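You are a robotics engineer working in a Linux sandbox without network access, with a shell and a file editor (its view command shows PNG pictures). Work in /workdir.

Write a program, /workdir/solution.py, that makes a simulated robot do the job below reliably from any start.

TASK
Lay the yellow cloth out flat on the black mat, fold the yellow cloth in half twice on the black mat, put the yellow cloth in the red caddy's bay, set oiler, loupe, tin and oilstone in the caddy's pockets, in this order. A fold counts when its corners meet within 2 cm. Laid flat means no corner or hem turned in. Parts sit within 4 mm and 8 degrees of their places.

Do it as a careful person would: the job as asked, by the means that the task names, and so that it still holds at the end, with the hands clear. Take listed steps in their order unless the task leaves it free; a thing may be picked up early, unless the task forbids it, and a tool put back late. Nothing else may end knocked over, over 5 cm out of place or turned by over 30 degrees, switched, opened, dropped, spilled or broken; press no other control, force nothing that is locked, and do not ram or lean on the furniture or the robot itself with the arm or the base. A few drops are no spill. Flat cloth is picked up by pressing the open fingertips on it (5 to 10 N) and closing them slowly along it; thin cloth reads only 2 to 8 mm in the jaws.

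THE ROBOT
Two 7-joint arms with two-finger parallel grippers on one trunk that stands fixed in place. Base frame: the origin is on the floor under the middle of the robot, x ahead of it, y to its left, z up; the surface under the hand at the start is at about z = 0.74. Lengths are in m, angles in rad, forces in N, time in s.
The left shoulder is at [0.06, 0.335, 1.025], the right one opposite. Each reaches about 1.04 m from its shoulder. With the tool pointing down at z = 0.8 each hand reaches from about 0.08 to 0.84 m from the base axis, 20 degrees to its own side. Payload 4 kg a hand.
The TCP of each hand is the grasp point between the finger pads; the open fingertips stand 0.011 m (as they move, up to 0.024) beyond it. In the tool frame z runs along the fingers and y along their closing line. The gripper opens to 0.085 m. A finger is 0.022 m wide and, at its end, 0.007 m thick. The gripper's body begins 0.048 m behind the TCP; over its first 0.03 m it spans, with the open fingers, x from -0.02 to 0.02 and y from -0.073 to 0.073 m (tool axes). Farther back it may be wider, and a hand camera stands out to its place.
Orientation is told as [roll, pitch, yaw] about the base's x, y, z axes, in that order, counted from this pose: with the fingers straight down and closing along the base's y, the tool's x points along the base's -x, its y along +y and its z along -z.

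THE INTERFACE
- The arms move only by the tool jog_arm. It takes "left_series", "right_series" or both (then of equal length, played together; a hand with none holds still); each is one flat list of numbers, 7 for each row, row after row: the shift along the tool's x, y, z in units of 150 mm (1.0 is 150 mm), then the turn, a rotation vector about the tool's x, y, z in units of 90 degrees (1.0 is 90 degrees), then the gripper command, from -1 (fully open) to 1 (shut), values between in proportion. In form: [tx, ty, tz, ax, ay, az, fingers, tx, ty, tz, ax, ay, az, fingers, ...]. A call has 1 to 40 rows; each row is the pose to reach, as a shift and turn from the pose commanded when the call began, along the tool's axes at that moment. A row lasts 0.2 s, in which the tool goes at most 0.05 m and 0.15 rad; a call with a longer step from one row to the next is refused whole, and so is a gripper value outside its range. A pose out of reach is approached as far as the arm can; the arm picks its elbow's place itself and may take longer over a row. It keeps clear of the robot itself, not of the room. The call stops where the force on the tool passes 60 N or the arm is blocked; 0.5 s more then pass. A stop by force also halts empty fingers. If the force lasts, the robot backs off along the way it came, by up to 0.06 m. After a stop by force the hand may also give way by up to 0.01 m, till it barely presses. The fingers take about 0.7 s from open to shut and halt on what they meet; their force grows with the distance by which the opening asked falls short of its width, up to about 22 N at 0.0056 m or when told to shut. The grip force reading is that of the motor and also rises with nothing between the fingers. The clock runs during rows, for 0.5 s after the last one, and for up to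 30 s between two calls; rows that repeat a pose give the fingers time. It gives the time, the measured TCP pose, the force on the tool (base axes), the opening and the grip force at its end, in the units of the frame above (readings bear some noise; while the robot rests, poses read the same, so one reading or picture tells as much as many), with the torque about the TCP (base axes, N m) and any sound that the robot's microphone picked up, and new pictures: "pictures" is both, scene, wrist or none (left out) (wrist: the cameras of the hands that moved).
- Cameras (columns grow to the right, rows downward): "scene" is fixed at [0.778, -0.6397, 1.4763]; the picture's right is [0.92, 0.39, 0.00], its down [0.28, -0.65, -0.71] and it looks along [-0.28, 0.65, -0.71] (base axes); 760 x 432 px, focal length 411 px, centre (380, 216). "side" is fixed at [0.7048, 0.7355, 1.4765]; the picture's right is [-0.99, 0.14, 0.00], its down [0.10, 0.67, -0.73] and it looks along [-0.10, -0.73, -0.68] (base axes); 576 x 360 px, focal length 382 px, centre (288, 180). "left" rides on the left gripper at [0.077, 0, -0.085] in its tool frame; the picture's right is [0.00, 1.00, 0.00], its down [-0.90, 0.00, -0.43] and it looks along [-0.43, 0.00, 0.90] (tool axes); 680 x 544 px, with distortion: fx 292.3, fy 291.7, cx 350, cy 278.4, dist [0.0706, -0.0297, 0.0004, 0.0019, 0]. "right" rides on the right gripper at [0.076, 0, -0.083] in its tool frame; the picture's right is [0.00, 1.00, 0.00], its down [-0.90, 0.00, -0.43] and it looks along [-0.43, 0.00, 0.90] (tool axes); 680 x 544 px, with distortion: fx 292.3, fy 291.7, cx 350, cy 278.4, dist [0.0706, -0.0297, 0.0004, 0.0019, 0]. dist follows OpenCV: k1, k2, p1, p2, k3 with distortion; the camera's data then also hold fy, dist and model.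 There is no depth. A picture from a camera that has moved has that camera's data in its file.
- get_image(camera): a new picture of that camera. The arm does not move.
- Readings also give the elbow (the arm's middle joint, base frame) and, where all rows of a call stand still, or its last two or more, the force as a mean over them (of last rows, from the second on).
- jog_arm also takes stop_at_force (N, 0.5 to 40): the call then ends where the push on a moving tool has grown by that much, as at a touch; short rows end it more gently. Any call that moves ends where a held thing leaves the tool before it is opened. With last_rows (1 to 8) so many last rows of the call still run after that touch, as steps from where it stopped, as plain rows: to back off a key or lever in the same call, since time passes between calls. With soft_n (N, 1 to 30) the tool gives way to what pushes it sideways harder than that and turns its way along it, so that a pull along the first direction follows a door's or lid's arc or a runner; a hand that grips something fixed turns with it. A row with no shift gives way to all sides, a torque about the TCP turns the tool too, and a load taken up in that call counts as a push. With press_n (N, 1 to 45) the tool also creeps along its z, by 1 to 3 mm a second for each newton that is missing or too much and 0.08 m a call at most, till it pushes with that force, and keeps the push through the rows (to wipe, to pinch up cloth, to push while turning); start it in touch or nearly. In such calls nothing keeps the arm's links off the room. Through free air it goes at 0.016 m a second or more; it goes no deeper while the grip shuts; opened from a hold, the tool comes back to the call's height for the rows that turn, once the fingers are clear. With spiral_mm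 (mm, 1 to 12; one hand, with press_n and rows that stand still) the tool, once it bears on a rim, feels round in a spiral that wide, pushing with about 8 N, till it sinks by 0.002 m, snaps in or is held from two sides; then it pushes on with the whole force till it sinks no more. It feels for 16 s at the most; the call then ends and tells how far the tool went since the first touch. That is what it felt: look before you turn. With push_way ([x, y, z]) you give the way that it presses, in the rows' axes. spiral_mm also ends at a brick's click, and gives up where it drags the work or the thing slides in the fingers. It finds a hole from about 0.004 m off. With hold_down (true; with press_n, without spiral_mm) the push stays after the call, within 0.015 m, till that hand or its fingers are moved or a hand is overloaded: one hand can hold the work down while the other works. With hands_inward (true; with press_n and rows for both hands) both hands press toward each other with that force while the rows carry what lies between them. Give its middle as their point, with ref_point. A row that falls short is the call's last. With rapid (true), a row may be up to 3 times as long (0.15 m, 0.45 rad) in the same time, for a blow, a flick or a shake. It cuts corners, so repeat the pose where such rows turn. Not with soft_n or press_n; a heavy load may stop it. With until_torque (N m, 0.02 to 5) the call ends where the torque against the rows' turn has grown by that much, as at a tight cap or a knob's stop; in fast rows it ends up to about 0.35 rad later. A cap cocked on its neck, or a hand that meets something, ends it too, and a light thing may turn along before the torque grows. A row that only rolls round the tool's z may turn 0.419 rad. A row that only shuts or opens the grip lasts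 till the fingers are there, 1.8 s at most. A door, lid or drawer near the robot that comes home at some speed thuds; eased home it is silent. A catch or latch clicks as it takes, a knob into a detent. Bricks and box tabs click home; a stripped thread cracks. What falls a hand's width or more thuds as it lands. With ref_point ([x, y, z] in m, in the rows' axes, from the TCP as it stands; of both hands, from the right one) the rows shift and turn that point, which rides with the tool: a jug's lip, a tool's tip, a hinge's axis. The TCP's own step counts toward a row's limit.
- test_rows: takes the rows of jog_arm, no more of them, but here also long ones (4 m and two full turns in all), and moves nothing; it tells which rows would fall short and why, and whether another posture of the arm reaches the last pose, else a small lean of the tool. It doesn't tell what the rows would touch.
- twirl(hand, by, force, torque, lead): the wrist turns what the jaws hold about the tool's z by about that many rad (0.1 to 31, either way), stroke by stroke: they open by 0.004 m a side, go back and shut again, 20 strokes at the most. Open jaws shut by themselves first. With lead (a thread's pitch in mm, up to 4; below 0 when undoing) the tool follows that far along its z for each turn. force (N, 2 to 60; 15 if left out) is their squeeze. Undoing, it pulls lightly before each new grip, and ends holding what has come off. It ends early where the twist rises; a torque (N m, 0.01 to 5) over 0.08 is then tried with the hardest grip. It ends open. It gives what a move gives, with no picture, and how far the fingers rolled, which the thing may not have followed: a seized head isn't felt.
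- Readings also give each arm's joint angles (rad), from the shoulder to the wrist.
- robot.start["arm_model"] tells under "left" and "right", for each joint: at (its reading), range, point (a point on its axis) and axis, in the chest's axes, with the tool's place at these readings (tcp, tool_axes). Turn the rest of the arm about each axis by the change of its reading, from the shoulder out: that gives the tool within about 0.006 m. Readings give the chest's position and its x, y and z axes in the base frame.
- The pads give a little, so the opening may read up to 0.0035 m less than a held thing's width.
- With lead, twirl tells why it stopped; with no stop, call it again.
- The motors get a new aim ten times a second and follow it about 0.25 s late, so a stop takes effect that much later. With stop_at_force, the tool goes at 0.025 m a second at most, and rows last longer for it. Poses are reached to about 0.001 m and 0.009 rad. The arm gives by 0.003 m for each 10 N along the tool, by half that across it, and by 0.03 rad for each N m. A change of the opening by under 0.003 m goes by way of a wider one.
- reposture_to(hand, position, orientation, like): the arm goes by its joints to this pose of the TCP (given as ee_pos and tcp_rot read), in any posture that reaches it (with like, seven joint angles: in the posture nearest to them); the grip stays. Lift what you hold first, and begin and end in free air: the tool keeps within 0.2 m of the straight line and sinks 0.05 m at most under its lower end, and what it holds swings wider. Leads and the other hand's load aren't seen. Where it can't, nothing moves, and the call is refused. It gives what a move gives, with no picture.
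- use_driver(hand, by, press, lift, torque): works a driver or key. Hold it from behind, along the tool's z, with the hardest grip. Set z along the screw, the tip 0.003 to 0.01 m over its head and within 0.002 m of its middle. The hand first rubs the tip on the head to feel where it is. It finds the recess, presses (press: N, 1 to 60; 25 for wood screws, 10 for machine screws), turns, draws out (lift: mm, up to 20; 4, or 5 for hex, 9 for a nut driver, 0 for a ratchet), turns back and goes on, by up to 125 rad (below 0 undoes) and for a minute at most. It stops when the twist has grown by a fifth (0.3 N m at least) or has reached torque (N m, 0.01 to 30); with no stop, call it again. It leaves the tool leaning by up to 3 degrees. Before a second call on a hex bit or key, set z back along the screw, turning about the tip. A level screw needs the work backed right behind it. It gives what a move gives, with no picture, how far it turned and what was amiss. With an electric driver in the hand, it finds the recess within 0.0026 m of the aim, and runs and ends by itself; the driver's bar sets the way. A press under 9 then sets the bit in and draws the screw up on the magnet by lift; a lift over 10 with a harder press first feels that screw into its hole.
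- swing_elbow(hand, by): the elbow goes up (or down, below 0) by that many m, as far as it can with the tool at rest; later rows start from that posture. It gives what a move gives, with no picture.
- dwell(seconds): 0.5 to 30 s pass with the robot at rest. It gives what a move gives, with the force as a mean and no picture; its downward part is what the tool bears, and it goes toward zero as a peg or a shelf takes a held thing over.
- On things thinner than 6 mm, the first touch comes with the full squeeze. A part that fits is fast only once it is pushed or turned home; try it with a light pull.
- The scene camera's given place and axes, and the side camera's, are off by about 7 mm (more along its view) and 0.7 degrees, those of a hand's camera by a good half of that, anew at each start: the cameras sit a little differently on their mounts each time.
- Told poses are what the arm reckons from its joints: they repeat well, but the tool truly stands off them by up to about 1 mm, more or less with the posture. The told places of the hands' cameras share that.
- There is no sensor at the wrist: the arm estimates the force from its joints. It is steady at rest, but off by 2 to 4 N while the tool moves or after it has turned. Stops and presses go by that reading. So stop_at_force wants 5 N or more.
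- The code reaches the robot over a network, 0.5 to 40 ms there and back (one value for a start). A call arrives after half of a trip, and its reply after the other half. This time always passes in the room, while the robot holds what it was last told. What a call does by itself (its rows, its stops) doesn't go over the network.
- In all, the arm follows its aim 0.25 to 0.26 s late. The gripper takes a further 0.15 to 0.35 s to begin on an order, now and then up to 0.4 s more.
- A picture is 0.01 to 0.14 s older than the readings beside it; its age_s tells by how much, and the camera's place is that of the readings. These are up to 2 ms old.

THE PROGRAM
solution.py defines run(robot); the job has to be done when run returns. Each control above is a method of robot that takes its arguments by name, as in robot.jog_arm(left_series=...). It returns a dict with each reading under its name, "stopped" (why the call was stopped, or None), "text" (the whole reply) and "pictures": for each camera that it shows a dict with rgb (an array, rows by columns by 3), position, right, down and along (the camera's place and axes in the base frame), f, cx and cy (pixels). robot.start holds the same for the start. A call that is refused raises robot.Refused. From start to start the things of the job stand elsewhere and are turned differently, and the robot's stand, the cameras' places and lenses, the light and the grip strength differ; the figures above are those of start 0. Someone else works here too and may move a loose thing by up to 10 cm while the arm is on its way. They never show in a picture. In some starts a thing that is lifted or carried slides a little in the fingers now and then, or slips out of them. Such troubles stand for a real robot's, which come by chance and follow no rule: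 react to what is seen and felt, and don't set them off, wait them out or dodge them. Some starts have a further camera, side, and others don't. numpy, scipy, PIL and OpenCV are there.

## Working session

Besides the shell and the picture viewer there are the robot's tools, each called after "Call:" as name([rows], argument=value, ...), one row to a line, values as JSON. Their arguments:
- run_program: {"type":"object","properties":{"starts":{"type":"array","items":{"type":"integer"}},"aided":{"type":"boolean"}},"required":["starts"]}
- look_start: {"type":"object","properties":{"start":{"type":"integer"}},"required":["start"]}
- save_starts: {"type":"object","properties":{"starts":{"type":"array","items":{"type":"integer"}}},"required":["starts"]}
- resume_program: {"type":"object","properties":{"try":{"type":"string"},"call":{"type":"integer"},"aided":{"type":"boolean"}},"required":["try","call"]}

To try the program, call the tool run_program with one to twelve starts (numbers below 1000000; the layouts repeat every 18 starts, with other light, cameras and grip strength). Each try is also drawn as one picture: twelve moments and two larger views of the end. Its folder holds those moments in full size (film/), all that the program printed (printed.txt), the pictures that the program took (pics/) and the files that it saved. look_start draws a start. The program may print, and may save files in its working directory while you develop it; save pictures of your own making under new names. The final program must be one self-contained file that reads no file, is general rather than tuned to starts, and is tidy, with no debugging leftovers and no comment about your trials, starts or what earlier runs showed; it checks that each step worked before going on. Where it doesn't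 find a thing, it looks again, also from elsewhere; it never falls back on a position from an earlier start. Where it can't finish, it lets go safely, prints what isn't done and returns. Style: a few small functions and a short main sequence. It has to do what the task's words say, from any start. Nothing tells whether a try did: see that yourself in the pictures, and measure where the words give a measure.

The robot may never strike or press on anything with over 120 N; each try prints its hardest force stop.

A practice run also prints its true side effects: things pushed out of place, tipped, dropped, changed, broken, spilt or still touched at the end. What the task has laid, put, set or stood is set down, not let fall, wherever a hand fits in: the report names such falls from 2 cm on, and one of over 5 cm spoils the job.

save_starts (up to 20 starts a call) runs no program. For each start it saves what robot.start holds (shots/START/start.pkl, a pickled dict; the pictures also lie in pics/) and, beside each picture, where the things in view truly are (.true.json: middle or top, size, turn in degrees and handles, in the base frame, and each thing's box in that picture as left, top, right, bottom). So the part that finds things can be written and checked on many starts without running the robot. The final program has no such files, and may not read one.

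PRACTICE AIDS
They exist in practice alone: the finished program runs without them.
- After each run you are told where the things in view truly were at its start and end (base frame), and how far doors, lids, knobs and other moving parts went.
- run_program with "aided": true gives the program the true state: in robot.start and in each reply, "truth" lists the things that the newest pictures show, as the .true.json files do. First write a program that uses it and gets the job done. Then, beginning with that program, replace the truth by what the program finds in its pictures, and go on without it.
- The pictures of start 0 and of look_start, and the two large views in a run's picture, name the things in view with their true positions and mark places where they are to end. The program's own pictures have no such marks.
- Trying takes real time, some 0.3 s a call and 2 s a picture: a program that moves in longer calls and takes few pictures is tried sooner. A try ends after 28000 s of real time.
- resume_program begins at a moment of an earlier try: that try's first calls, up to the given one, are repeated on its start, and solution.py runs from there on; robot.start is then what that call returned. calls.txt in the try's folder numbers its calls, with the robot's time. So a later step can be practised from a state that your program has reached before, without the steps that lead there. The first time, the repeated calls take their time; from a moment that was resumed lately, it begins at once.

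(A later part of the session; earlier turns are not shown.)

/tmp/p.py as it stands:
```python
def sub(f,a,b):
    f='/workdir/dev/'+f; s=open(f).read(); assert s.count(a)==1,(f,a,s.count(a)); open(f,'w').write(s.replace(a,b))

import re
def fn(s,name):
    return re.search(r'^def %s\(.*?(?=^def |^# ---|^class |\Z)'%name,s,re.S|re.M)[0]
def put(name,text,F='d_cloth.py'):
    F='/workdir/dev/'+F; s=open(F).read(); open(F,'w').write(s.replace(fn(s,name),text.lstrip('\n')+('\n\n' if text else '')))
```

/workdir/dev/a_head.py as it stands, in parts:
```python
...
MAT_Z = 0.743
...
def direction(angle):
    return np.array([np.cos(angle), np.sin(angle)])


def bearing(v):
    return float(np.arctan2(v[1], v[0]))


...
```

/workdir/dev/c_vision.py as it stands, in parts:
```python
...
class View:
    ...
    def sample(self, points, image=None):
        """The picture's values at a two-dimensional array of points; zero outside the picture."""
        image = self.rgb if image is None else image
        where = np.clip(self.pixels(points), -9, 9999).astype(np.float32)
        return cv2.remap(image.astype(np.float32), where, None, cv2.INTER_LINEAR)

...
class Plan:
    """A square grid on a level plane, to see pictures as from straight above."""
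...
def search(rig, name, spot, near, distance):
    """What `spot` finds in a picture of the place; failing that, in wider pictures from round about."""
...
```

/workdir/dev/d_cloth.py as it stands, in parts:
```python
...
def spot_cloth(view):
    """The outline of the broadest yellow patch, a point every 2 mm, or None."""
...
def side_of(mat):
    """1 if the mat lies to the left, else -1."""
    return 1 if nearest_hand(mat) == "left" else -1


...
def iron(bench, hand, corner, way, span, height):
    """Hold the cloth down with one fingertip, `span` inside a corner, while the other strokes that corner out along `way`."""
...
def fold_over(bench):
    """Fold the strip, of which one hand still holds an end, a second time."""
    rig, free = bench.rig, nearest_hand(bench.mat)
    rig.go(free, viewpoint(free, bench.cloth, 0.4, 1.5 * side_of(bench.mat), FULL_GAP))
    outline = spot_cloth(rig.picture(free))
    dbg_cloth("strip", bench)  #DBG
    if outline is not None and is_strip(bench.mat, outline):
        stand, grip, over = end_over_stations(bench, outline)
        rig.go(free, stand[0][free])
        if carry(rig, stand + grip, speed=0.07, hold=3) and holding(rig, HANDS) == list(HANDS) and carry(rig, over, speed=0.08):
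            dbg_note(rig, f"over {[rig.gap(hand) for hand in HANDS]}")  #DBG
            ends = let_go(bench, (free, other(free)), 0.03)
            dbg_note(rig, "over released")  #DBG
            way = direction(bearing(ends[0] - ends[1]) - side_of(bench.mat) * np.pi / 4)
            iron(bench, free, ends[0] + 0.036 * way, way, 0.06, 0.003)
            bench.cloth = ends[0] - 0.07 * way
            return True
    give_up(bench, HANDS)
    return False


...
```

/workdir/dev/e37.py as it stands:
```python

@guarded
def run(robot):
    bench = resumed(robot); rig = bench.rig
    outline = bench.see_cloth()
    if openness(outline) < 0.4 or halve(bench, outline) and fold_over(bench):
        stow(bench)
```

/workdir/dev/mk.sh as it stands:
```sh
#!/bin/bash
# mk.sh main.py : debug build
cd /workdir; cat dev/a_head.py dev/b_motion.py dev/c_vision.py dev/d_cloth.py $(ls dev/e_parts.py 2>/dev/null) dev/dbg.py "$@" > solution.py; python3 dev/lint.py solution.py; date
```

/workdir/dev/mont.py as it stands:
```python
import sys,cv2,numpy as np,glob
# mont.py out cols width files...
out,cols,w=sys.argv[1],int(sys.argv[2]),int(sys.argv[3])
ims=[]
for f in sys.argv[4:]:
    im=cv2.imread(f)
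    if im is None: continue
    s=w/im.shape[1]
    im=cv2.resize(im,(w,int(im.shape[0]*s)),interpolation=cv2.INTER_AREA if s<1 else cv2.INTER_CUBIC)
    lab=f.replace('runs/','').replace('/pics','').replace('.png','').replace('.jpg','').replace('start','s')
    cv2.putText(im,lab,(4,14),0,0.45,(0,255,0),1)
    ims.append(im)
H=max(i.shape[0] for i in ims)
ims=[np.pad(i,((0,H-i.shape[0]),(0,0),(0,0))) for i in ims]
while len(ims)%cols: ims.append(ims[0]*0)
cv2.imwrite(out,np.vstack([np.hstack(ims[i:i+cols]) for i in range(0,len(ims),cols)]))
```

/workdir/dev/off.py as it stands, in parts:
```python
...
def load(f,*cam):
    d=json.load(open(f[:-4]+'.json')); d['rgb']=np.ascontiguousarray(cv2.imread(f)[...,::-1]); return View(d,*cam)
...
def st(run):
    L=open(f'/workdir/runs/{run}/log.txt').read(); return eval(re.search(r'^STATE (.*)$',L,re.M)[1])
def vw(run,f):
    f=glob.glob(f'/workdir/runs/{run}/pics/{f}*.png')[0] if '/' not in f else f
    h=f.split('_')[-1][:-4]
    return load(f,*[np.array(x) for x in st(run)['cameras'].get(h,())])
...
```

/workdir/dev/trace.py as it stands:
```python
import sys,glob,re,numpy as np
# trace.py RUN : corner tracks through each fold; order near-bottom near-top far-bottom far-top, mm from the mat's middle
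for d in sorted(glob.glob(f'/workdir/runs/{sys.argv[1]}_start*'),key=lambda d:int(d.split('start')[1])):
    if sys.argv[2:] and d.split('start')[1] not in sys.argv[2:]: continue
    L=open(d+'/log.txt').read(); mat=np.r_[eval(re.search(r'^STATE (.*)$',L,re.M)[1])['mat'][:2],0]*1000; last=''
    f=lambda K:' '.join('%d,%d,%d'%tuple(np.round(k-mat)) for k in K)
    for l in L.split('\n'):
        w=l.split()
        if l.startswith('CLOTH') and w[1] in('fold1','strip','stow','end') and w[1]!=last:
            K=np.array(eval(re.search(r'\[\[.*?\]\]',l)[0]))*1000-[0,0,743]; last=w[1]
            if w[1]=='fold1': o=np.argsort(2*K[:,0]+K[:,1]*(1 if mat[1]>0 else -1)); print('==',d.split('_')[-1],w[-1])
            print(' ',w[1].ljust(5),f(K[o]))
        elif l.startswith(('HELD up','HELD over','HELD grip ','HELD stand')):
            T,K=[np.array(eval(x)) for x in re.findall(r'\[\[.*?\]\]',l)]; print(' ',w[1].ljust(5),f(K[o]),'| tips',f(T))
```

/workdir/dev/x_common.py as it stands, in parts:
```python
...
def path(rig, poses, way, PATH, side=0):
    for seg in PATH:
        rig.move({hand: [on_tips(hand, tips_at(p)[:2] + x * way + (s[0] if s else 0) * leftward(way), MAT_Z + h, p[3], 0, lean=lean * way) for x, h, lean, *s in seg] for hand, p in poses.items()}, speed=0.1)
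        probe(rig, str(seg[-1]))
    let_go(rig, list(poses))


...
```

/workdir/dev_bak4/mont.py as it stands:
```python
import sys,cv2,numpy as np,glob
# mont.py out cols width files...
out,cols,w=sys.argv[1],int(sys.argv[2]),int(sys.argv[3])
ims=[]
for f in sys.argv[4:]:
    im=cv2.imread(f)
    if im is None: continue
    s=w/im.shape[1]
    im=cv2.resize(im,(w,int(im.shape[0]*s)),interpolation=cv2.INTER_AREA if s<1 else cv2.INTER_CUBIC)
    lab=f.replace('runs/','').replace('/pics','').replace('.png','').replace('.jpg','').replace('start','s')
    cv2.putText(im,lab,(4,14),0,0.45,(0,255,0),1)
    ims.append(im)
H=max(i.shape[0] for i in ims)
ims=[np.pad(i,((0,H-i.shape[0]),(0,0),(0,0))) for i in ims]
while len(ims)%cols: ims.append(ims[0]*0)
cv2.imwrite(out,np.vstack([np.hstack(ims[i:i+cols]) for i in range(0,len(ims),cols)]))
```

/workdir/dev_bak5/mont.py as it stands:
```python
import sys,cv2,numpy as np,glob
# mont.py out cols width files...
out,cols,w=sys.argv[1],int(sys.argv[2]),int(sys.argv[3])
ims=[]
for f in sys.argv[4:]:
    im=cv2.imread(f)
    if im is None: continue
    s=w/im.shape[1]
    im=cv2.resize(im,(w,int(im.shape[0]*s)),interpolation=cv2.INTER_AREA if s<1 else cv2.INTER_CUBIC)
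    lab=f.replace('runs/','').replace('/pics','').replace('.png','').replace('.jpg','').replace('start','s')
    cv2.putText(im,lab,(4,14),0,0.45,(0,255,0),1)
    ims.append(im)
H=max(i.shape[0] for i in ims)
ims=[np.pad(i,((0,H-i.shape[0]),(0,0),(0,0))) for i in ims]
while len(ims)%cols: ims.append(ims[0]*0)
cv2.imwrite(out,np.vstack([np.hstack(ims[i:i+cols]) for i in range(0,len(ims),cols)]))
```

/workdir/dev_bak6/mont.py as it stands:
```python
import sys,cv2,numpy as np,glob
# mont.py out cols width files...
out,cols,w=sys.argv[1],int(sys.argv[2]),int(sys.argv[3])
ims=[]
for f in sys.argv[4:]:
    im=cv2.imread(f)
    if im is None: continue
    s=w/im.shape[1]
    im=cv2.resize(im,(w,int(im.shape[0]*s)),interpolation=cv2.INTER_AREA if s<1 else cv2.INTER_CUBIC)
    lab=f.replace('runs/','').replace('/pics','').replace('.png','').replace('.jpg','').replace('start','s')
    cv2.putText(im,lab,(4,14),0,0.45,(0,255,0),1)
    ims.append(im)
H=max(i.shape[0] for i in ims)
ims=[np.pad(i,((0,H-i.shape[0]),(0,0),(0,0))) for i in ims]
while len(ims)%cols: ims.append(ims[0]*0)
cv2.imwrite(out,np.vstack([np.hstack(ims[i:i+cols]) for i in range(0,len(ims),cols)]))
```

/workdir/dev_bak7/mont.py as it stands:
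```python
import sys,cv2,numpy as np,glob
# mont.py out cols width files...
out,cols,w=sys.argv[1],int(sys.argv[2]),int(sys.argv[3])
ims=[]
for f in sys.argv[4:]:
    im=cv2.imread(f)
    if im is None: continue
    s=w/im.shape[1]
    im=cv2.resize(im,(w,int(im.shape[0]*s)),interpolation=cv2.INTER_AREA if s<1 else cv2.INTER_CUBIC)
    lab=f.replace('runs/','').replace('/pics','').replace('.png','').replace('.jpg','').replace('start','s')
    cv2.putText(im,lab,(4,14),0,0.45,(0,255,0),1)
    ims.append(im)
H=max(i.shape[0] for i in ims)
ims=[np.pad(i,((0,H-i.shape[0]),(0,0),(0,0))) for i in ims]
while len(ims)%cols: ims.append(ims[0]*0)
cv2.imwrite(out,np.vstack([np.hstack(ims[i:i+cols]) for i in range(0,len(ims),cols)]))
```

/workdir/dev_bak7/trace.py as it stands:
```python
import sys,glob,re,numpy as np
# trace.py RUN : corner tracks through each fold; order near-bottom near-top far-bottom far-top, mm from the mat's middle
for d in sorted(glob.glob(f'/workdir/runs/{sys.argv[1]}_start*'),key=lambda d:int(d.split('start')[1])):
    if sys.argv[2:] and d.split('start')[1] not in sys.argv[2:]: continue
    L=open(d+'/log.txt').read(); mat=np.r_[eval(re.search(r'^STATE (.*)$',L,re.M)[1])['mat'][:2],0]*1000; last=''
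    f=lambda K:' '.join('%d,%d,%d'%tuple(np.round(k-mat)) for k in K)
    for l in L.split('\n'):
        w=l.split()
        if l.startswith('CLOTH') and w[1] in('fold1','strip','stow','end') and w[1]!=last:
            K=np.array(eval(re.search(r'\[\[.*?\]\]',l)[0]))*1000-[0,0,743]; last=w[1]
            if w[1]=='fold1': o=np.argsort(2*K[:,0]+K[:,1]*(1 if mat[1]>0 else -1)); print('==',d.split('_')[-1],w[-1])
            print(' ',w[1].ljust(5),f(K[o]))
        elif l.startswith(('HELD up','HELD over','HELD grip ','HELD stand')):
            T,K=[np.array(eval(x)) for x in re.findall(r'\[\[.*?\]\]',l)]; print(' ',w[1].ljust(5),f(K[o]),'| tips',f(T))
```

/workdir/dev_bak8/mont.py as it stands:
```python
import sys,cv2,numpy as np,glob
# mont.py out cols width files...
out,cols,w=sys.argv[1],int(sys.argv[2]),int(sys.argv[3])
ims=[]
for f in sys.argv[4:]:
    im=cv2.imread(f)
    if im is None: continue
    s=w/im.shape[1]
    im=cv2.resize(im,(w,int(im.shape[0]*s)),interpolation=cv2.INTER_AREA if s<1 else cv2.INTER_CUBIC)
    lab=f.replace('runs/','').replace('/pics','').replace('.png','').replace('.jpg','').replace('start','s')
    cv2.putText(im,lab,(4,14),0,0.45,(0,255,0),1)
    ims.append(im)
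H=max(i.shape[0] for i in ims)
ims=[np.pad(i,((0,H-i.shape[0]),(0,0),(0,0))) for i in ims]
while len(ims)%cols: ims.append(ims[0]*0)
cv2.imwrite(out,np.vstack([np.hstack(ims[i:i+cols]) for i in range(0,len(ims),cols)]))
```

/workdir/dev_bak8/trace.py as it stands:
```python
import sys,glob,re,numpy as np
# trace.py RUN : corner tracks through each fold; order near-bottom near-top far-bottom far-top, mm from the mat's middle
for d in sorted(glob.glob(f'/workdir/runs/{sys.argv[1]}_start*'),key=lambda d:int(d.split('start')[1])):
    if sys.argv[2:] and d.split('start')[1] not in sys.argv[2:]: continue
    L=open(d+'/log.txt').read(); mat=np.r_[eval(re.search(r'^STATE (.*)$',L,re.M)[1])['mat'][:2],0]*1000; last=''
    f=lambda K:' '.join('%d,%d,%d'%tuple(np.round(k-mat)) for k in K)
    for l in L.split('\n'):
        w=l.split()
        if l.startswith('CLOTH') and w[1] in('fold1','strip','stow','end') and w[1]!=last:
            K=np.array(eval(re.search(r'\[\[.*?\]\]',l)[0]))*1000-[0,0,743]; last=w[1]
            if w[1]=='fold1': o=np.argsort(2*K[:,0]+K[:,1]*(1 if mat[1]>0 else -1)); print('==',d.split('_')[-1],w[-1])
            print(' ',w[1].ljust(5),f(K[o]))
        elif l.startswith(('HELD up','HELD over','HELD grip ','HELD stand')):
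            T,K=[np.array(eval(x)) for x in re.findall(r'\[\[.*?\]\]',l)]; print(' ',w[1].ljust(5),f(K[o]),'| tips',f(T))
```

```bash
cd /workdir && cat dev/res.py && python3 - <<'E'
exec(open('/tmp/p.py').read())
sub('d_cloth.py','''            way = direction(bearing(ends[0] - ends[1]) - side_of(bench.mat) * np.pi / 4)
            iron(bench, free, ends[0] + 0.036 * way, way, 0.06, 0.003)
''','''            way = direction(bearing(ends[0] - ends[1]) - side_of(bench.mat) * np.pi / 4)
            if IRON: iron(bench, free, ends[0] + 0.036 * way, way, 0.06, 0.003)
''')
E
python3 dev/res.py 108_start38@73 "IRON=0;_ip=is_packet;is_packet=lambda o:_ip(o) or True" && dev/mk.sh /tmp/res.py dev/e37.py
```

```text
import sys,re,glob,pickle,json,numpy as np
# res.py TRY@CALL[,TRY@CALL...] [lines] : constants for resumed runs -> /tmp/res.py
out=[]
for item in sys.argv[1].split(','):
    name,call=item.split('@'); d=f'/workdir/runs/{name}'; call=int(call)
    eye=json.load(open(sorted(glob.glob(d+'/pics/*_scene.json'))[0]))['position']
    m=re.search(r'^STATE (.*)$',open(d+'/log.txt').read(),re.M) or re.search(r'^STATE=(.*)$',open(d+'/solution.py').read(),re.M)
    S=eval(m[1]); P=min((pickle.load(open(f,'rb')) for f in glob.glob(d+'/d*.pkl')),key=lambda p:abs(p['call']-call))
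    S['parts']={k:np.round(v,4).tolist() for k,v in P['parts'].items()}; S['cloth']=((P['outline'].min(0)+P['outline'].max(0))/2).round(3).tolist()
    out.append(dict(S,call=call,eye=eye))
open('/tmp/res.py','w').write(f"\nSTATES={out}\n"+'\n'.join(sys.argv[2:])+'\n')
UNDEFINED stand_back in put_cloth_away
unused: ['put_cloth_away', 'set_part', 'STATES']
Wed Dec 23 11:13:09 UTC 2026
```

Call:
resume_program(try="108_start38", call=73, aided=true)

```text
start 38: the program ran to its end; ended at 266 s after 44 calls; force stops 0; side effects: none; picture: runs/110_start38/film.png
truly, at the start (base frame, m): yellow cloth middle [0.334, -0.142, 0.759], its own corners [[0.244, -0.186, 0.741], [0.286, -0.104, 0.741], [0.374, -0.102, 0.798], [0.284, -0.217, 0.747]], 23% lying open; black mat top [0.67, 0.145, 0.743], turned -90.0 degrees; red caddy's bay top [0.732, -0.21, 0.744], turned -90.0 degrees; black loupe middle [0.393, -0.063, 0.76], turned 61.0 degrees; small oiler middle [0.48, -0.301, 0.799], turned 100.0 degrees; marking blue tin middle [0.507, -0.151, 0.756], turned 82.0 degrees; orange oilstone middle [0.417, -0.225, 0.752], turned -25.0 degrees; red caddy middle [0.7, -0.21, 0.755], turned -90.0 degrees
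truly, at the end (base frame, m): yellow cloth middle [0.739, -0.219, 0.748], its own corners [[0.687, -0.143, 0.749], [0.676, -0.148, 0.747], [0.679, -0.138, 0.745], [0.669, -0.164, 0.748]], 27% lying open; black mat top [0.67, 0.145, 0.743], turned -90.0 degrees; red caddy's bay top [0.732, -0.21, 0.744], turned -90.0 degrees; black loupe middle [0.393, -0.063, 0.76], turned 61.0 degrees; small oiler middle [0.48, -0.301, 0.799], turned 100.0 degrees; marking blue tin middle [0.507, -0.151, 0.756], turned 82.0 degrees; orange oilstone middle [0.417, -0.225, 0.752], turned -25.0 degrees; red caddy middle [0.7, -0.21, 0.755], turned -90.0 degrees; blue plug middle [0.682, -0.433, 0.751], turned -90.0 degrees
truly, parts that move: door lever turns from 0 (shut) to 40 (open) degrees: -0 at the start, -0 to -0 on the way, -0 at the end
```

```bash
cd /workdir; python3 dev/sum.py 110; python3 dev/trace.py 110; grep -E "PACKET|HELD grip|HELD over|EXC|Error" runs/110_start38/log.txt | cut -c1-200; ls runs/110_start38
```

```text
start38 fold199@152 strip<10> UNWIND stow<23/24> end<28/28>@265 @265
== start38 #76
  fold1 -184,-171,1 -178,123,6 90,-177,5 97,111,1
  strip -178,91,1 -185,89,7 98,65,1 90,71,1
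  over  69,72,9 70,66,26 96,67,1 87,74,2 | tips 68,53,12 67,-55,16
  over  83,72,5 101,57,3 96,67,1 90,70,2 | tips 69,52,133 66,-56,137
  stow  83,72,5 101,57,3 96,67,1 90,70,2
  grip  68,73,5 88,58,4 87,65,1 81,68,2 | tips -223,367,242 -42,10,16
  over  -3,-307,5 15,-287,6 7,-281,2 4,-291,4 | tips -223,367,242 61,-420,9
  end   -3,-308,5 15,-287,6 7,-282,2 4,-292,4
HELD over [0.0028, 0.002] [[740, 197, 12], [739, 89, 16]] [[742, 210, 26], [759, 218, 2], [768, 211, 1], [741, 216, 9]]
HELD over released [[741, 196, 133], [738, 88, 137]] [[773, 201, 3], [762, 214, 2], [768, 211, 1], [755, 216, 5]]
PACKET? 0.262 [0.13  0.146 0.134 0.153] [0.144 0.158] step 0.018
HELD grip 0.0036 [[449, 511, 242], [630, 154, 16]] [[760, 202, 4], [753, 212, 2], [759, 209, 1], [740, 217, 5]]
HELD over towed 0.0041 [[449, 511, 242], [733, -276, 9]] [[687, -143, 6], [676, -147, 4], [679, -137, 2], [669, -163, 5]]
PACKET? 0.26 [0.142 0.138 0.14  0.143] [0.149 0.151] step 0.006
PACKET? 0.26 [0.142 0.138 0.14  0.143] [0.149 0.151] step 0.006
c04.jpg
c05.jpg
calls.txt
d01.jpg
d01.pkl
d02.jpg
d02.pkl
d03.jpg
d03.pkl
d06.jpg
d06.pkl
film
film.png
log.txt
pics
printed.txt
solution.py
```

```bash
cd /workdir && R=runs/110_start38; python3 dev/mont.py /tmp/m.png 3 440 $R/d02.jpg $R/d03.jpg $R/c04.jpg $R/c05.jpg $R/d06.jpg
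```

```text
(no output)
```

View /tmp/m.png

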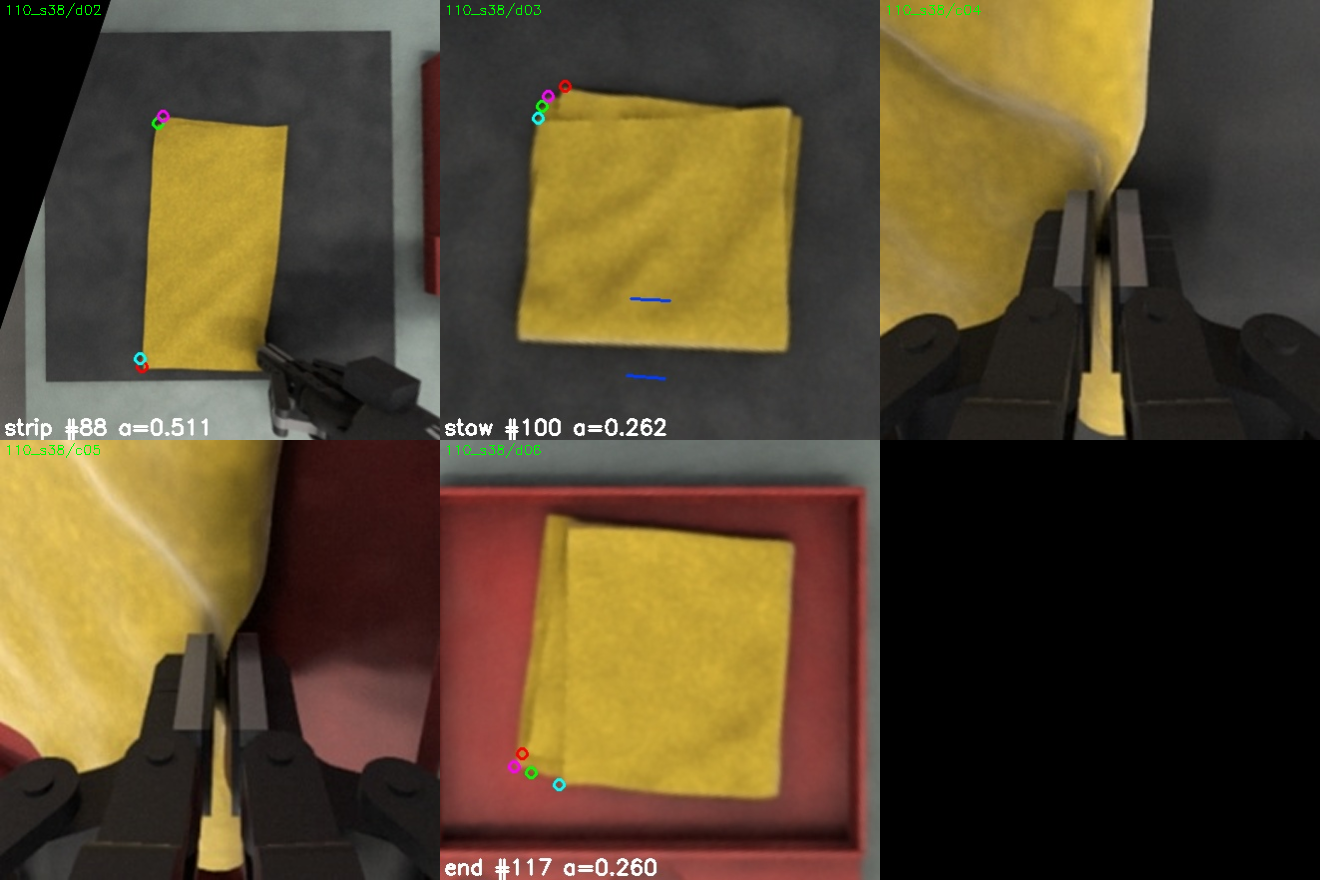

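```bash
cd /workdir && cat > dev/lay.py <<'E'
import sys,glob,re,numpy as np
# lay.py RUN.. : per attempt: fold-1 errors (along, across; top minus bottom), packet corners relative to far-bottom (along, outward)
def rows(runs):
  for r in runs:
    for d in sorted(glob.glob(f'/workdir/runs/{r}_start*'),key=lambda d:int(d.split('start')[1])):
        try: L=open(d+'/log.txt').read(); mat=np.r_[eval(re.search(r'^STATE (.*)$',L,re.M)[1])['mat'][:2],0]*1000
        except Exception: continue
        s=1 if mat[1]>0 else -1; A=None
        for l in L.split('\n'):
            w=l.split()
            if l.startswith('CLOTH') and w[1] in('fold1','strip','stow','end') and '[[]]' not in l:
                K=np.array(eval(re.search(r'\[\[.*?\]\]',l)[0]))*1000-[0,0,743]; K=(K-mat)*[1,s,1]
                if w[1]=='fold1':
                    if A and 'strip' in A: yield A
                    o=np.argsort(2*K[:,0]+K[:,1]); A=dict(name=d.split('/')[-1]+w[-1],L=np.linalg.norm(K[o][2]-K[o][0]))
                if A is not None and w[1] not in A: A[w[1]]=K[o]; A[w[1]+'#']=int(w[-1][1:])
        if A and 'strip' in A: yield A
if __name__=='__main__':
  for A in sorted(rows(sys.argv[1:]),key=lambda A:A['L']>286):
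    S=A['strip']; u=(S[2]+S[3]-S[0]-S[1])[:2]; u/=np.linalg.norm(u); R=np.array([u,[-u[1],u[0]]])
    f=lambda v:'%3d,%3d'%tuple(np.round(R@v[:2])); sp=lambda K:np.linalg.norm((K[:,None]-K)[...,:2],axis=2).max()
    out=f"{A['name']:18s} L={A['L']:.0f} near {f(S[1]-S[0])} far {f(S[3]-S[2])}"
    P=A.get('stow',A.get('end'))
    if P is not None: out+=f" | top {f(P[0]-P[2])} 2nd {f(P[1]-P[2])} 3rd {f(P[3]-P[2])} inner {f(P[1]-P[3])} <{sp(P):.0f}>"
    if 'stow' in A and 'end' in A: out+=f" end<{sp(A['end']):.0f}>"
    print(out)
E
python3 dev/lay.py 096 097 098 099 100 101 102 106 107 108 109 110 | cut -c1-150 | grep top
```

```text
099_start7#93      L=274 near   4,  9 far   2,  6 | top   7, -3 2nd   8, -3 3rd   1,  7 inner   7,-10 <12> end<10>
100_start0#60      L=269 near   3,  4 far  13, 18 | top  21, 13 2nd  25,  9 3rd  13, 18 inner  12, -9 <27> end<21>
100_start1#219     L=271 near   3,  3 far   3,  7 | top   1, -6 2nd   3, -6 3rd   2,  5 inner   1,-11 <11> end<9>
100_start2#82      L=271 near   4, 10 far   3,  9 | top   9,  4 2nd  12,  1 3rd   1,  9 inner  11, -8 <14> end<7>
100_start6#221     L=271 near  10,  5 far   1,  5 | top  11, -3 2nd  13, -3 3rd   1,  5 inner  12, -8 <14> end<5>
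100_start8#83      L=274 near   2,  0 far   0, 10 | top -11,  8 2nd   6, -1 3rd  -3,  9 inner   9, -9 <19> end<13>
101_start0#167     L=265 near  10,  5 far  25, 15 | top  17,  3 2nd  18,  2 3rd  23, 15 inner  -5,-13 <27> end<9>
101_start4#226     L=274 near   5, 10 far   7,  5 | top  -4,  0 2nd   8, -7 3rd   5,  4 inner   3,-11 <14> end<36>
101_start9#124     L=267 near   9, 22 far  11, 10 | top -18,  2 2nd  -1, -2 3rd   5,  8 inner  -6,-10 <24>
101_start10#94     L=272 near  19,  6 far  17,-22 | top   9,-12 2nd -103,-118 3rd  20,-25 inner -123,-94 <157>
101_start10#178    L=274 near  -6, 18 far  -6,  8 | top -50,  4 2nd -15, -2 3rd  -7,  8 inner  -8,-10 <50> end<42>
101_start11#92     L=273 near   3,  5 far   5,  8 | top  -2, -3 2nd   8, -8 3rd   4,  3 inner   4,-11 <12> end<15>
101_start13#174    L=265 near -16, 11 far -12,  9 | top -30,  0 2nd -11,  3 3rd  -6,  7 inner  -5, -4 <30> end<29>
101_start15#141    L=270 near -18, 14 far  -8,  3 | top -22,-13 2nd  -1,-11 3rd  -5,  3 inner   4,-14 <26> end<34>
101_start16#109    L=272 near   1,  3 far  -7,  1 | top  -8, -5 2nd   5,-10 3rd  -5,  0 inner  10, -9 <13>
101_start17#81     L=275 near   1,  4 far  -3,  5 | top   0,  1 2nd   6, -4 3rd   1,  4 inner   5, -8 <9> end<8>
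102_start0#216     L=271 near -17, 17 far   6,  0 | top -122,-95 2nd  -3, -2 3rd   6,  0 inner  -9, -2 <159> end<24>
102_start3#119     L=268 near  10, 22 far  12,  8 | top   1,-13 2nd   1, -3 3rd   6,  6 inner  -5, -9 <20> end<9>
102_start5#138     L=266 near   7,-13 far  14,-19 | top   5,  3 2nd   6,-12 3rd  13,-19 inner  -7,  7 <23> end<31>
102_start6#142     L=269 near   6, 14 far   3,  7 | top  -2, -3 2nd  12,-11 3rd   3,  1 inner   9,-12 <16>
102_start8#220     L=272 near  12,  1 far   7,-20 | top  -8, -7 2nd  -5,-14 3rd  13,-27 inner -18, 13 <30>
108_start36#150    L=274 near   2, -6 far -11,  6 | top  18, -1 2nd  27,-10 3rd  -5,  6 inner  32,-16 <36>
108_start38#73     L=274 near  -8, -3 far  -9,  6 | top   3, 14 2nd  20,  1 3rd  -8,  6 inner  28, -6 <28>
108_start44#182    L=267 near   5, -2 far   1,  7 | top -11,  6 2nd  -9, -3 3rd  -1,  9 inner  -8,-12 <14> end<27>
108_start47#119    L=275 near   9, 12 far   6,  3 | top  -3, -7 2nd  -2,-11 3rd   4,  5 inner  -6,-16 <17>
108_start48#126    L=274 near  -2, -1 far  -3,  5 | top  23,  2 2nd  29, -8 3rd  -1,  5 inner  31,-13 <33> end<18>
108_start52#113    L=271 near  -5, -1 far -15,  1 | top  -5, -4 2nd   7,-16 3rd  -9,  2 inner  16,-18 <24>
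109_start38#76     L=274 near  -7, -3 far  -9,  4 | top -12, 12 2nd   2, -2 3rd  -7,  1 inner   9, -3 <20>
110_start38#76     L=274 near  -7, -3 far  -8,  5 | top -13,  4 2nd   6,-10 3rd  -6,  3 inner  12,-12 <23> end<28>
100_start3#82      L=295 near   8, 12 far   7,  3 | top  10, -1 2nd  11, -3 3rd   4,  5 inner   7, -8 <11> end<5>
100_start5#95      L=293 near  -2, -1 far -12, -6 | top  -3,  0 2nd  20,-17 3rd  -6, -3 inner  26,-13 <30> end<22>
100_start6#130     L=288 near   7, 17 far  -4, 31 | top   4, 13 2nd  23, 10 3rd  -5, 31 inner  28,-21 <35>
100_start9#76      L=295 near   4,  6 far   0,  6 | top  -4, -2 2nd  20, -6 3rd  -1,  5 inner  21,-11 <25> end<10>
100_start10#164    L=295 near   3,  9 far   4, 18 | top  16,  9 2nd  13, 12 3rd   9, 19 inner   4, -8 <21> end<23>
101_start4#103     L=290 near   4,  5 far   6,  6 | top   5, -9 2nd   6, -8 3rd   4,  7 inner   2,-15 <16> end<34>
101_start7#193     L=296 near  -1,  1 far -13, -8 | top -12, -4 2nd   4, -9 3rd  -9, -4 inner  12, -5 <16> end<15>
101_start14#94     L=295 near  -4,  1 far  -4,  4 | top  -4, -1 2nd  12,-12 3rd  -3,  4 inner  16,-16 <22>
102_start9#166     L=291 near  -3,  2 far   0,  5 | top  -6,  0 2nd  12, -5 3rd   0,  5 inner  13,-10 <19>
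108_start38#204    L=296 near   7,  3 far   2,  6 | top   5,  1 2nd   1,  2 3rd   0,  7 inner   1, -5 <8> end<8>
108_start49#142    L=288 near  -7,  1 far  -9,  3 | top  -8,  0 2nd  -5, -7 3rd  -9,  4 inner   5,-12 <13> end<21>
108_start49#264    L=295 near   4,  5 far   4,  4 | top  -6,  3 2nd  -5, -2 3rd   4,  4 inner  -9, -6 <11>
108_start50#121    L=293 near   3,  4 far   3,  2 | top  14, -2 2nd  10, -3 3rd   1,  4 inner   9, -7 <14> end<6>
108_start51#83     L=295 near  -3, -2 far  -6,  7 | top   6,  0 2nd  10, -8 3rd  -5,  6 inner  16,-14 <21> end<16>
108_start52#267    L=296 near  -4,-18 far  -7,-18 | top   3, -6 2nd   5,-30 3rd  -5,-14 inner  11,-16 <31>
```

```bash
cd /workdir && cat > dev/lay2.py <<'E'
import sys,pickle,glob; sys.path.insert(0,'/workdir/dev')
from lay import *
sp=lambda K:np.linalg.norm((K[:,None]-K)[...,:2],axis=2).max()
for A in rows(sys.argv[1:]):
    if 'stow' not in A: continue
    S=A['strip']; f=lambda v:'%3d,%3d'%tuple(np.round(v[:2])); P=A['stow']
    out=f"{A['name']:16s} {A['L']:.0f} n{f(S[1]-S[0])} f{f(S[3]-S[2])} |"+' '.join(f(P[i]-P[2]) for i in (0,1,3))+f" <{sp(P):2.0f}>"
    if 'end' in A:
        E=A['end']; 
        if abs(E[0][1])>200: E=np.c_[E[:,1],-E[:,0]]
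        out+=" |"+' '.join(f(E[i]-E[2]) for i in (0,1,3))+f" <{sp(E):2.0f}>"+('' if abs(A['end'][0][1])>200 else ' mat')
    print(out)
E
python3 dev/lay2.py 099 100 101 102 108 110 | grep '|.*|'; python3 - <<'E'
exec(open('/tmp/p.py').read())
s=open('/workdir/dev_bak8/d_cloth.py').read()
print(fn(s,'crease_grip'),fn(s,'tow'))
E
```

```text
099_start7#93    274 n  4,  9 f  2,  6 |  7, -3   8, -3   1,  7 <12> |  2, -3   6, -4   1,  5 <10>
100_start0#60    269 n  3,  4 f 15, 17 | 22, 11  26,  7  15, 17 <27> | 13, 13  17, 10  13, 16 <21>
100_start1#219   271 n  3,  3 f  3,  7 |  1, -6   3, -6   2,  5 <11> | -2, -4   0, -3   0,  5 < 9>
100_start2#82    271 n  5, 10 f  3,  9 |  9,  4  12,  0   1,  9 <14> |  0,  7   3,  3   1,  7 < 7>
100_start3#82    295 n  8, 12 f  7,  3 | 10, -1  11, -3   4,  5 <11> |  2,  4   5,  0   3,  4 < 5>
100_start5#95    293 n -2, -1 f-12, -6 | -3,  0  20,-17  -6, -3 <30> | -8,  5   7,-11  -6, -2 <22>
100_start6#221   271 n 10,  5 f  1,  5 | 11, -3  13, -2   1,  5 <14> | -4,  2  -2,  0  -2,  5 < 5>
100_start8#83    274 n  2,  0 f  1, 10 |-10,  9   6, -1  -2,  9 <19> | -7, 10   4,  3  -2,  9 <13>
100_start9#76    295 n  4,  6 f  0,  6 | -4, -2  20, -7  -1,  5 <25> | -3,  0   6, -3  -1,  4 <10>
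100_start10#164  295 n  3,  9 f  5, 18 | 16,  8  14, 11  10, 19 <21> | 13, 14  15, 14  14, 18 <23>
101_start0#167   265 n 10,  5 f 25, 14 | 17,  3  18,  1  23, 14 <27> | -2, -1   2, -6   3,  3 < 9>
101_start4#103   290 n  4,  5 f  6,  6 |  5, -9   6, -8   4,  7 <16> |-31,  3   0,-12   3,  5 <34>
101_start4#226   274 n  5, 10 f  7,  5 | -4,  0   8, -7   5,  4 <14> |-28, 14   2, -5   1,  4 <36>
101_start7#193   296 n -1,  1 f-14, -7 |-12, -3   3, -9  -9, -3 <16> | -9, -9   4, -9 -10, -3 <15>
101_start10#178  274 n -5, 18 f -6,  8 |-50,  5 -15, -2  -7,  8 <50> |-39, 15  -5, -6  -5,  5 <42>
101_start11#92   273 n  3,  5 f  5,  8 | -2, -3   8, -8   4,  3 <12> | -5,  1   8, -7   5,  2 <15>
101_start13#174  265 n-16, 11 f-12,  9 |-30,  0 -11,  3  -6,  7 <30> |-29,  0 -10,  3  -6,  7 <29> mat
101_start15#141  270 n-18, 13 f -8,  3 |-22,-14  -1,-11  -5,  3 <26> |-32,-11  -6,-11  -5,  4 <34>
101_start17#81   275 n  1,  4 f -3,  5 |  0,  1   6, -4   1,  4 < 9> | -3,  4   3, -1   0,  5 < 8>
102_start0#216   271 n-18, 16 f  6,  0 |-118,-100  -3, -2   6,  0 <159> |-14, 18   1, -1   3,  1 <24>
102_start3#119   268 n  9, 22 f 12,  8 |  1,-13   1, -3   6,  6 <20> | -4,  0   1,  0   3,  6 < 9>
102_start5#138   266 n  7,-13 f 14,-19 |  5,  3   6,-12  13,-19 <23> |  5, 12   8,-10  11,-18 <31>
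108_start38#204  296 n  7,  3 f  2,  6 |  5,  1   1,  2   0,  7 < 8> | -1,  8   2,  4   2,  5 < 8>
108_start44#182  267 n  5, -2 f  1,  7 |-11,  6  -9, -3  -1,  9 <14> |-26,  6 -22, -1   0,  8 <27>
108_start48#126  274 n -2, -1 f -3,  5 | 23,  1  29, -9  -1,  5 <33> |  7, 10 -11,  8   1, -2 <18>
108_start49#142  288 n -7,  1 f -9,  4 | -8,  0  -5, -7  -9,  5 <13> |-21,  4  -4, -8  -9,  4 <21>
108_start50#121  293 n  3,  4 f  3,  2 | 14, -2  10, -3   1,  4 <14> |  2,  3   4, -2  -1,  2 < 6>
108_start51#83   295 n -3, -2 f -6,  7 |  6,  0  10, -9  -5,  6 <21> |  0, -1   7, -8  -3,  4 <16>
110_start38#76   274 n -7, -2 f -8,  6 |-13,  5   5,-10  -6,  3 <23> |-26, 10  -5, -8 -10,  3 <28>
def crease_grip(hand, slant, xy, height, inward, gap=0.0):
    """A pose with one finger under the crease and the other over it, at xy."""
    lean = slant * (0.7 - 0.2 * abs(np.sin(inward)))
    return on_tips(hand, xy - 0.38 * gap * direction(inward), MAT_Z + height, inward - np.pi / 2, gap, lean=lean * direction(inward))


 def tow(bench, outline, crease, slant, height):
    """Grip the middle of the last crease, the side nearest to `crease`, and draw the cloth into the bay; gives where it let go."""
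    rig, hand, corners = bench.rig, nearest_hand(bench.caddy), full_corners(outline)[0]
    middle = min((corners + np.roll(corners, 1, 0)) / 2, key=lambda xy: np.linalg.norm(xy - crease))
    inward = bearing(corners.mean(0) - middle)
    spot = middle + (0.016 - depth_in(outline, middle)) * direction(inward)
    dbg_cloth("stow", bench, {hand: crease_grip(hand, slant, spot, 0.001, inward)})  #DBG
    closing = [crease_grip(hand, slant, spot, height, inward, gap) for gap in np.linspace(0.045, 0, 16)]
    if touch_down(rig, {hand: closing[0]}):
        rig.go(hand, *closing, speed=0.03, hold=3)
    dbg_note(rig, f"gripped {rig.gap(hand)}"); dbg_snap(rig, hand, tips_at(rig.pose(hand)), 130)  #DBG
    if holding(rig, [hand]) and rig.gap(hand) > 3 * EMPTY:
        rig.go(hand, *[crease_grip(hand, slant, *place) for place in tow_route(bench.caddy, spot, inward)], speed=0.08)
    dbg_note(rig, f"towed {rig.gap(hand)}"); dbg_snap(rig, hand, tips_at(rig.pose(hand)), 130)  #DBG
    p = rig.pose(hand)
    bench.cloth = tips_at(p)[:2] + 0.06 * direction(p[3] + np.pi / 2)
    release(rig, hand, 0.02)
    return tips_at(p)[:2]
```

```bash
cd /workdir && cat dev/off.py | head -60; ls runs/110_start38/pics | head -20; cat runs/110_start38/calls.txt | sed -n '95,102p' | cut -c1-150; ls runs/100_start8/pics | tail -8; df -h /workdir | tail -1
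```

```text
# offline helpers
import json,glob,os,sys,re
import cv2,numpy as np
src=''.join(open('/workdir/dev/'+f).read() for f in ('a_head.py','b_motion.py','c_vision.py','d_cloth.py','e_parts.py') if os.path.exists('/workdir/dev/'+f))
exec(src)
def dbg(*a): pass
def load(f,*cam):
    d=json.load(open(f[:-4]+'.json')); d['rgb']=np.ascontiguousarray(cv2.imread(f)[...,::-1]); return View(d,*cam)
def truth0(s):
    th={}
    for f in glob.glob(f'/workdir/shots/{s%18}/pics/*.true.json'):
        for t in json.load(open(f))['things']: th[t['name']]=t
    return th
def mounts(run):
    L=open(f'/workdir/runs/{run}/log.txt').read()
    return dict(zip(HANDS,[np.array(eval(x)[:6]) for x in re.findall(r'^mount (\[.*?\])',L,re.M)]))
import pickle
def calib(run,h):
    f=f'/workdir/runs/{run}/calib_{h}.pkl'
    if not os.path.exists(f):
        fs=[x for x in sorted(glob.glob(f'/workdir/runs/{run}/pics/*_{h}.png')) if not os.path.basename(x).startswith('000')][:4]
        t=np.r_[truth0(int(run.split('start')[1]))['black mat']['top'][:2],0]
        m,mat=fit_mount([load(x) for x in fs],t+[0.003,0.003,0])
        grey=np.median([load(x).sample(Plan(mat,0.14,MAT_Z,0.005).points) for x in fs],axis=(0,1,2))
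        pickle.dump((m,mat,grey),open(f,'wb'))
    return pickle.load(open(f,'rb'))
def st(run):
    L=open(f'/workdir/runs/{run}/log.txt').read(); return eval(re.search(r'^STATE (.*)$',L,re.M)[1])
def vw(run,f):
    f=glob.glob(f'/workdir/runs/{run}/pics/{f}*.png')[0] if '/' not in f else f
    h=f.split('_')[-1][:-4]
    return load(f,*[np.array(x) for x in st(run)['cameras'].get(h,())])
def dbg_part(*a): pass
OILER,LOUPE,TIN,OILSTONE=PARTS; LAST=[]
def dbg_cloth(*a): pass
NM={"oiler": "small oiler", "loupe": "black loupe", "tin": "marking blue tin", "oilstone": "orange oilstone"}
def bench_of(s):
    t=truth0(s); b=Bench.__new__(Bench); b.mat=np.r_[t['black mat']['top'][:2],0]; b.caddy=b.mat+[0.03,-0.355,0]
    b.parts={p:np.r_[t[NM[p.name]]['centre'][:2],np.radians(t[NM[p.name]].get('turn',0))] for p in PARTS if NM[p.name] in t}
    return b
096_left.json
096_left.png
097_scene.json
097_scene.png
099_left.json
099_left.png
114_left.json
114_left.png
120_scene.json
120_scene.png
123_scene.json
123_scene.png
127_right.json
127_right.png
129_left.json
129_left.png
136_scene.json
136_scene.png
137_right.json
137_right.png
95 220.3 s get_image
96 230.0 s reposture_to
97 232.9 s jog_arm
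98 232.9 s get_image
99 235.6 s jog_arm
100 235.6 s get_image
101 239.8 s jog_arm
102 241.1 s jog_arm
218_right.json
218_right.png
221_right.json
221_right.png
227_right.json
227_right.png
234_right.json
234_right.png
/dev/vda        252G  5.2G   76G   7% /
```

```bash
cd /workdir && cat > dev/packs.py <<'E'
# packs.py RUN.. : collect packets and strips with their pictures -> /tmp/packs.pkl (added to)
exec(open('/workdir/dev/off.py').read())
from multiprocessing import Pool
def one(d):
    run=d.split('/')[-1]; out=[]
    P=[pickle.load(open(f,'rb')) for f in sorted(glob.glob(d+'/d*.pkl'))]; P.sort(key=lambda p:p['call']); o=None
    try: S=st(run)
    except Exception: return []
    want=[]
    for p in P:
        if not p['truth']: continue
        K=np.array(p['truth']['own_corners']); s=1 if p['mat'][1]>0 else -1
        if p['tag']=='fold1': o=np.argsort(2*K[:,0]+s*K[:,1]); flat=p['outline']; strip=None
        if o is None: continue
        if p['tag']=='strip': strip=p['outline']
        if p['tag'] in('strip','stow','end'): want.append(dict(p,K=K[o],run=run,flat=flat,strip=strip))
    if not want: return []
    for f in sorted(glob.glob(d+'/pics/*t.png')):
        v=vw(run,f); ol=spot_cloth(v)
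        for p in want:
            if ol is not None and abs(len(ol)-len(p['outline']))<4 and np.abs(ol.mean(0)-p['outline'].mean(0)).max()<0.0015:
                e=np.abs(ol[:50]-p['outline'][:50]).max()
                if e<p.get('e',9): p['e']=e; p['file']=f
    return [p for p in want if 'file' in p]
if __name__=='__main__':
    ds=[d for r in sys.argv[1:] for d in sorted(glob.glob(f'/workdir/runs/{r}_start*'))]
    old=pickle.load(open('/tmp/packs.pkl','rb')) if os.path.exists('/tmp/packs.pkl') else []
    new=sum(Pool(8).map(one,ds,1),[]); names={d.split('/')[-1] for d in ds}
    al=[p for p in old if p['run'] not in names]+new
    pickle.dump(al,open('/tmp/packs.pkl','wb')); print(len(al),[sum(p['tag']==t for p in al) for t in('strip','stow','end')])
E
nproc; time OMP_NUM_THREADS=1 python3 dev/packs.py 099 100 101 102 108 109 110
```

```text
2
134 [51, 41, 42]
real	2m59.379s
user	4m46.327s
sys	0m58.370s
```

```bash
cd /workdir && cat > dev/packv.py <<'E'
exec(open('/workdir/dev/off.py').read())
P=[p for p in pickle.load(open('/tmp/packs.pkl','rb')) if p['tag']!='strip']
sp=lambda K:np.linalg.norm((K[:,None]-K)[...,:2],axis=2).max()*1000
P=sorted([p for p in P if 13<sp(p['K'])<40],key=lambda p:sp(p['K'])); ims=[]
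for p in P[::max(1,len(P)//40)][:48]:
    v=vw(p['run'],p['file']); mid=p['outline'].mean(0); c=p['K'][:,:2].mean(0); c=c+0.25*(mid-c)
    plan=Plan(c,0.05,MAT_Z+0.004,0.0005); im=v.sample(plan.points).clip(0,255).astype(np.uint8)[...,::-1]
    im=np.ascontiguousarray(im.transpose(1,0,2)[::-1,::-1]); cv2.putText(im,f"{sp(p['K']):.0f} {p['run'].replace('_start','s')}",(30,192),0,0.5,(0,0,0),1); ims.append(im)
ims+=[ims[0]*0]*(-len(ims)%8)
cv2.imwrite('/tmp/m.png',np.vstack([np.hstack(ims[i:i+8]) for i in range(0,len(ims),8)])); print(len(P))
E
python3 dev/packv.py
```

```text
57
```

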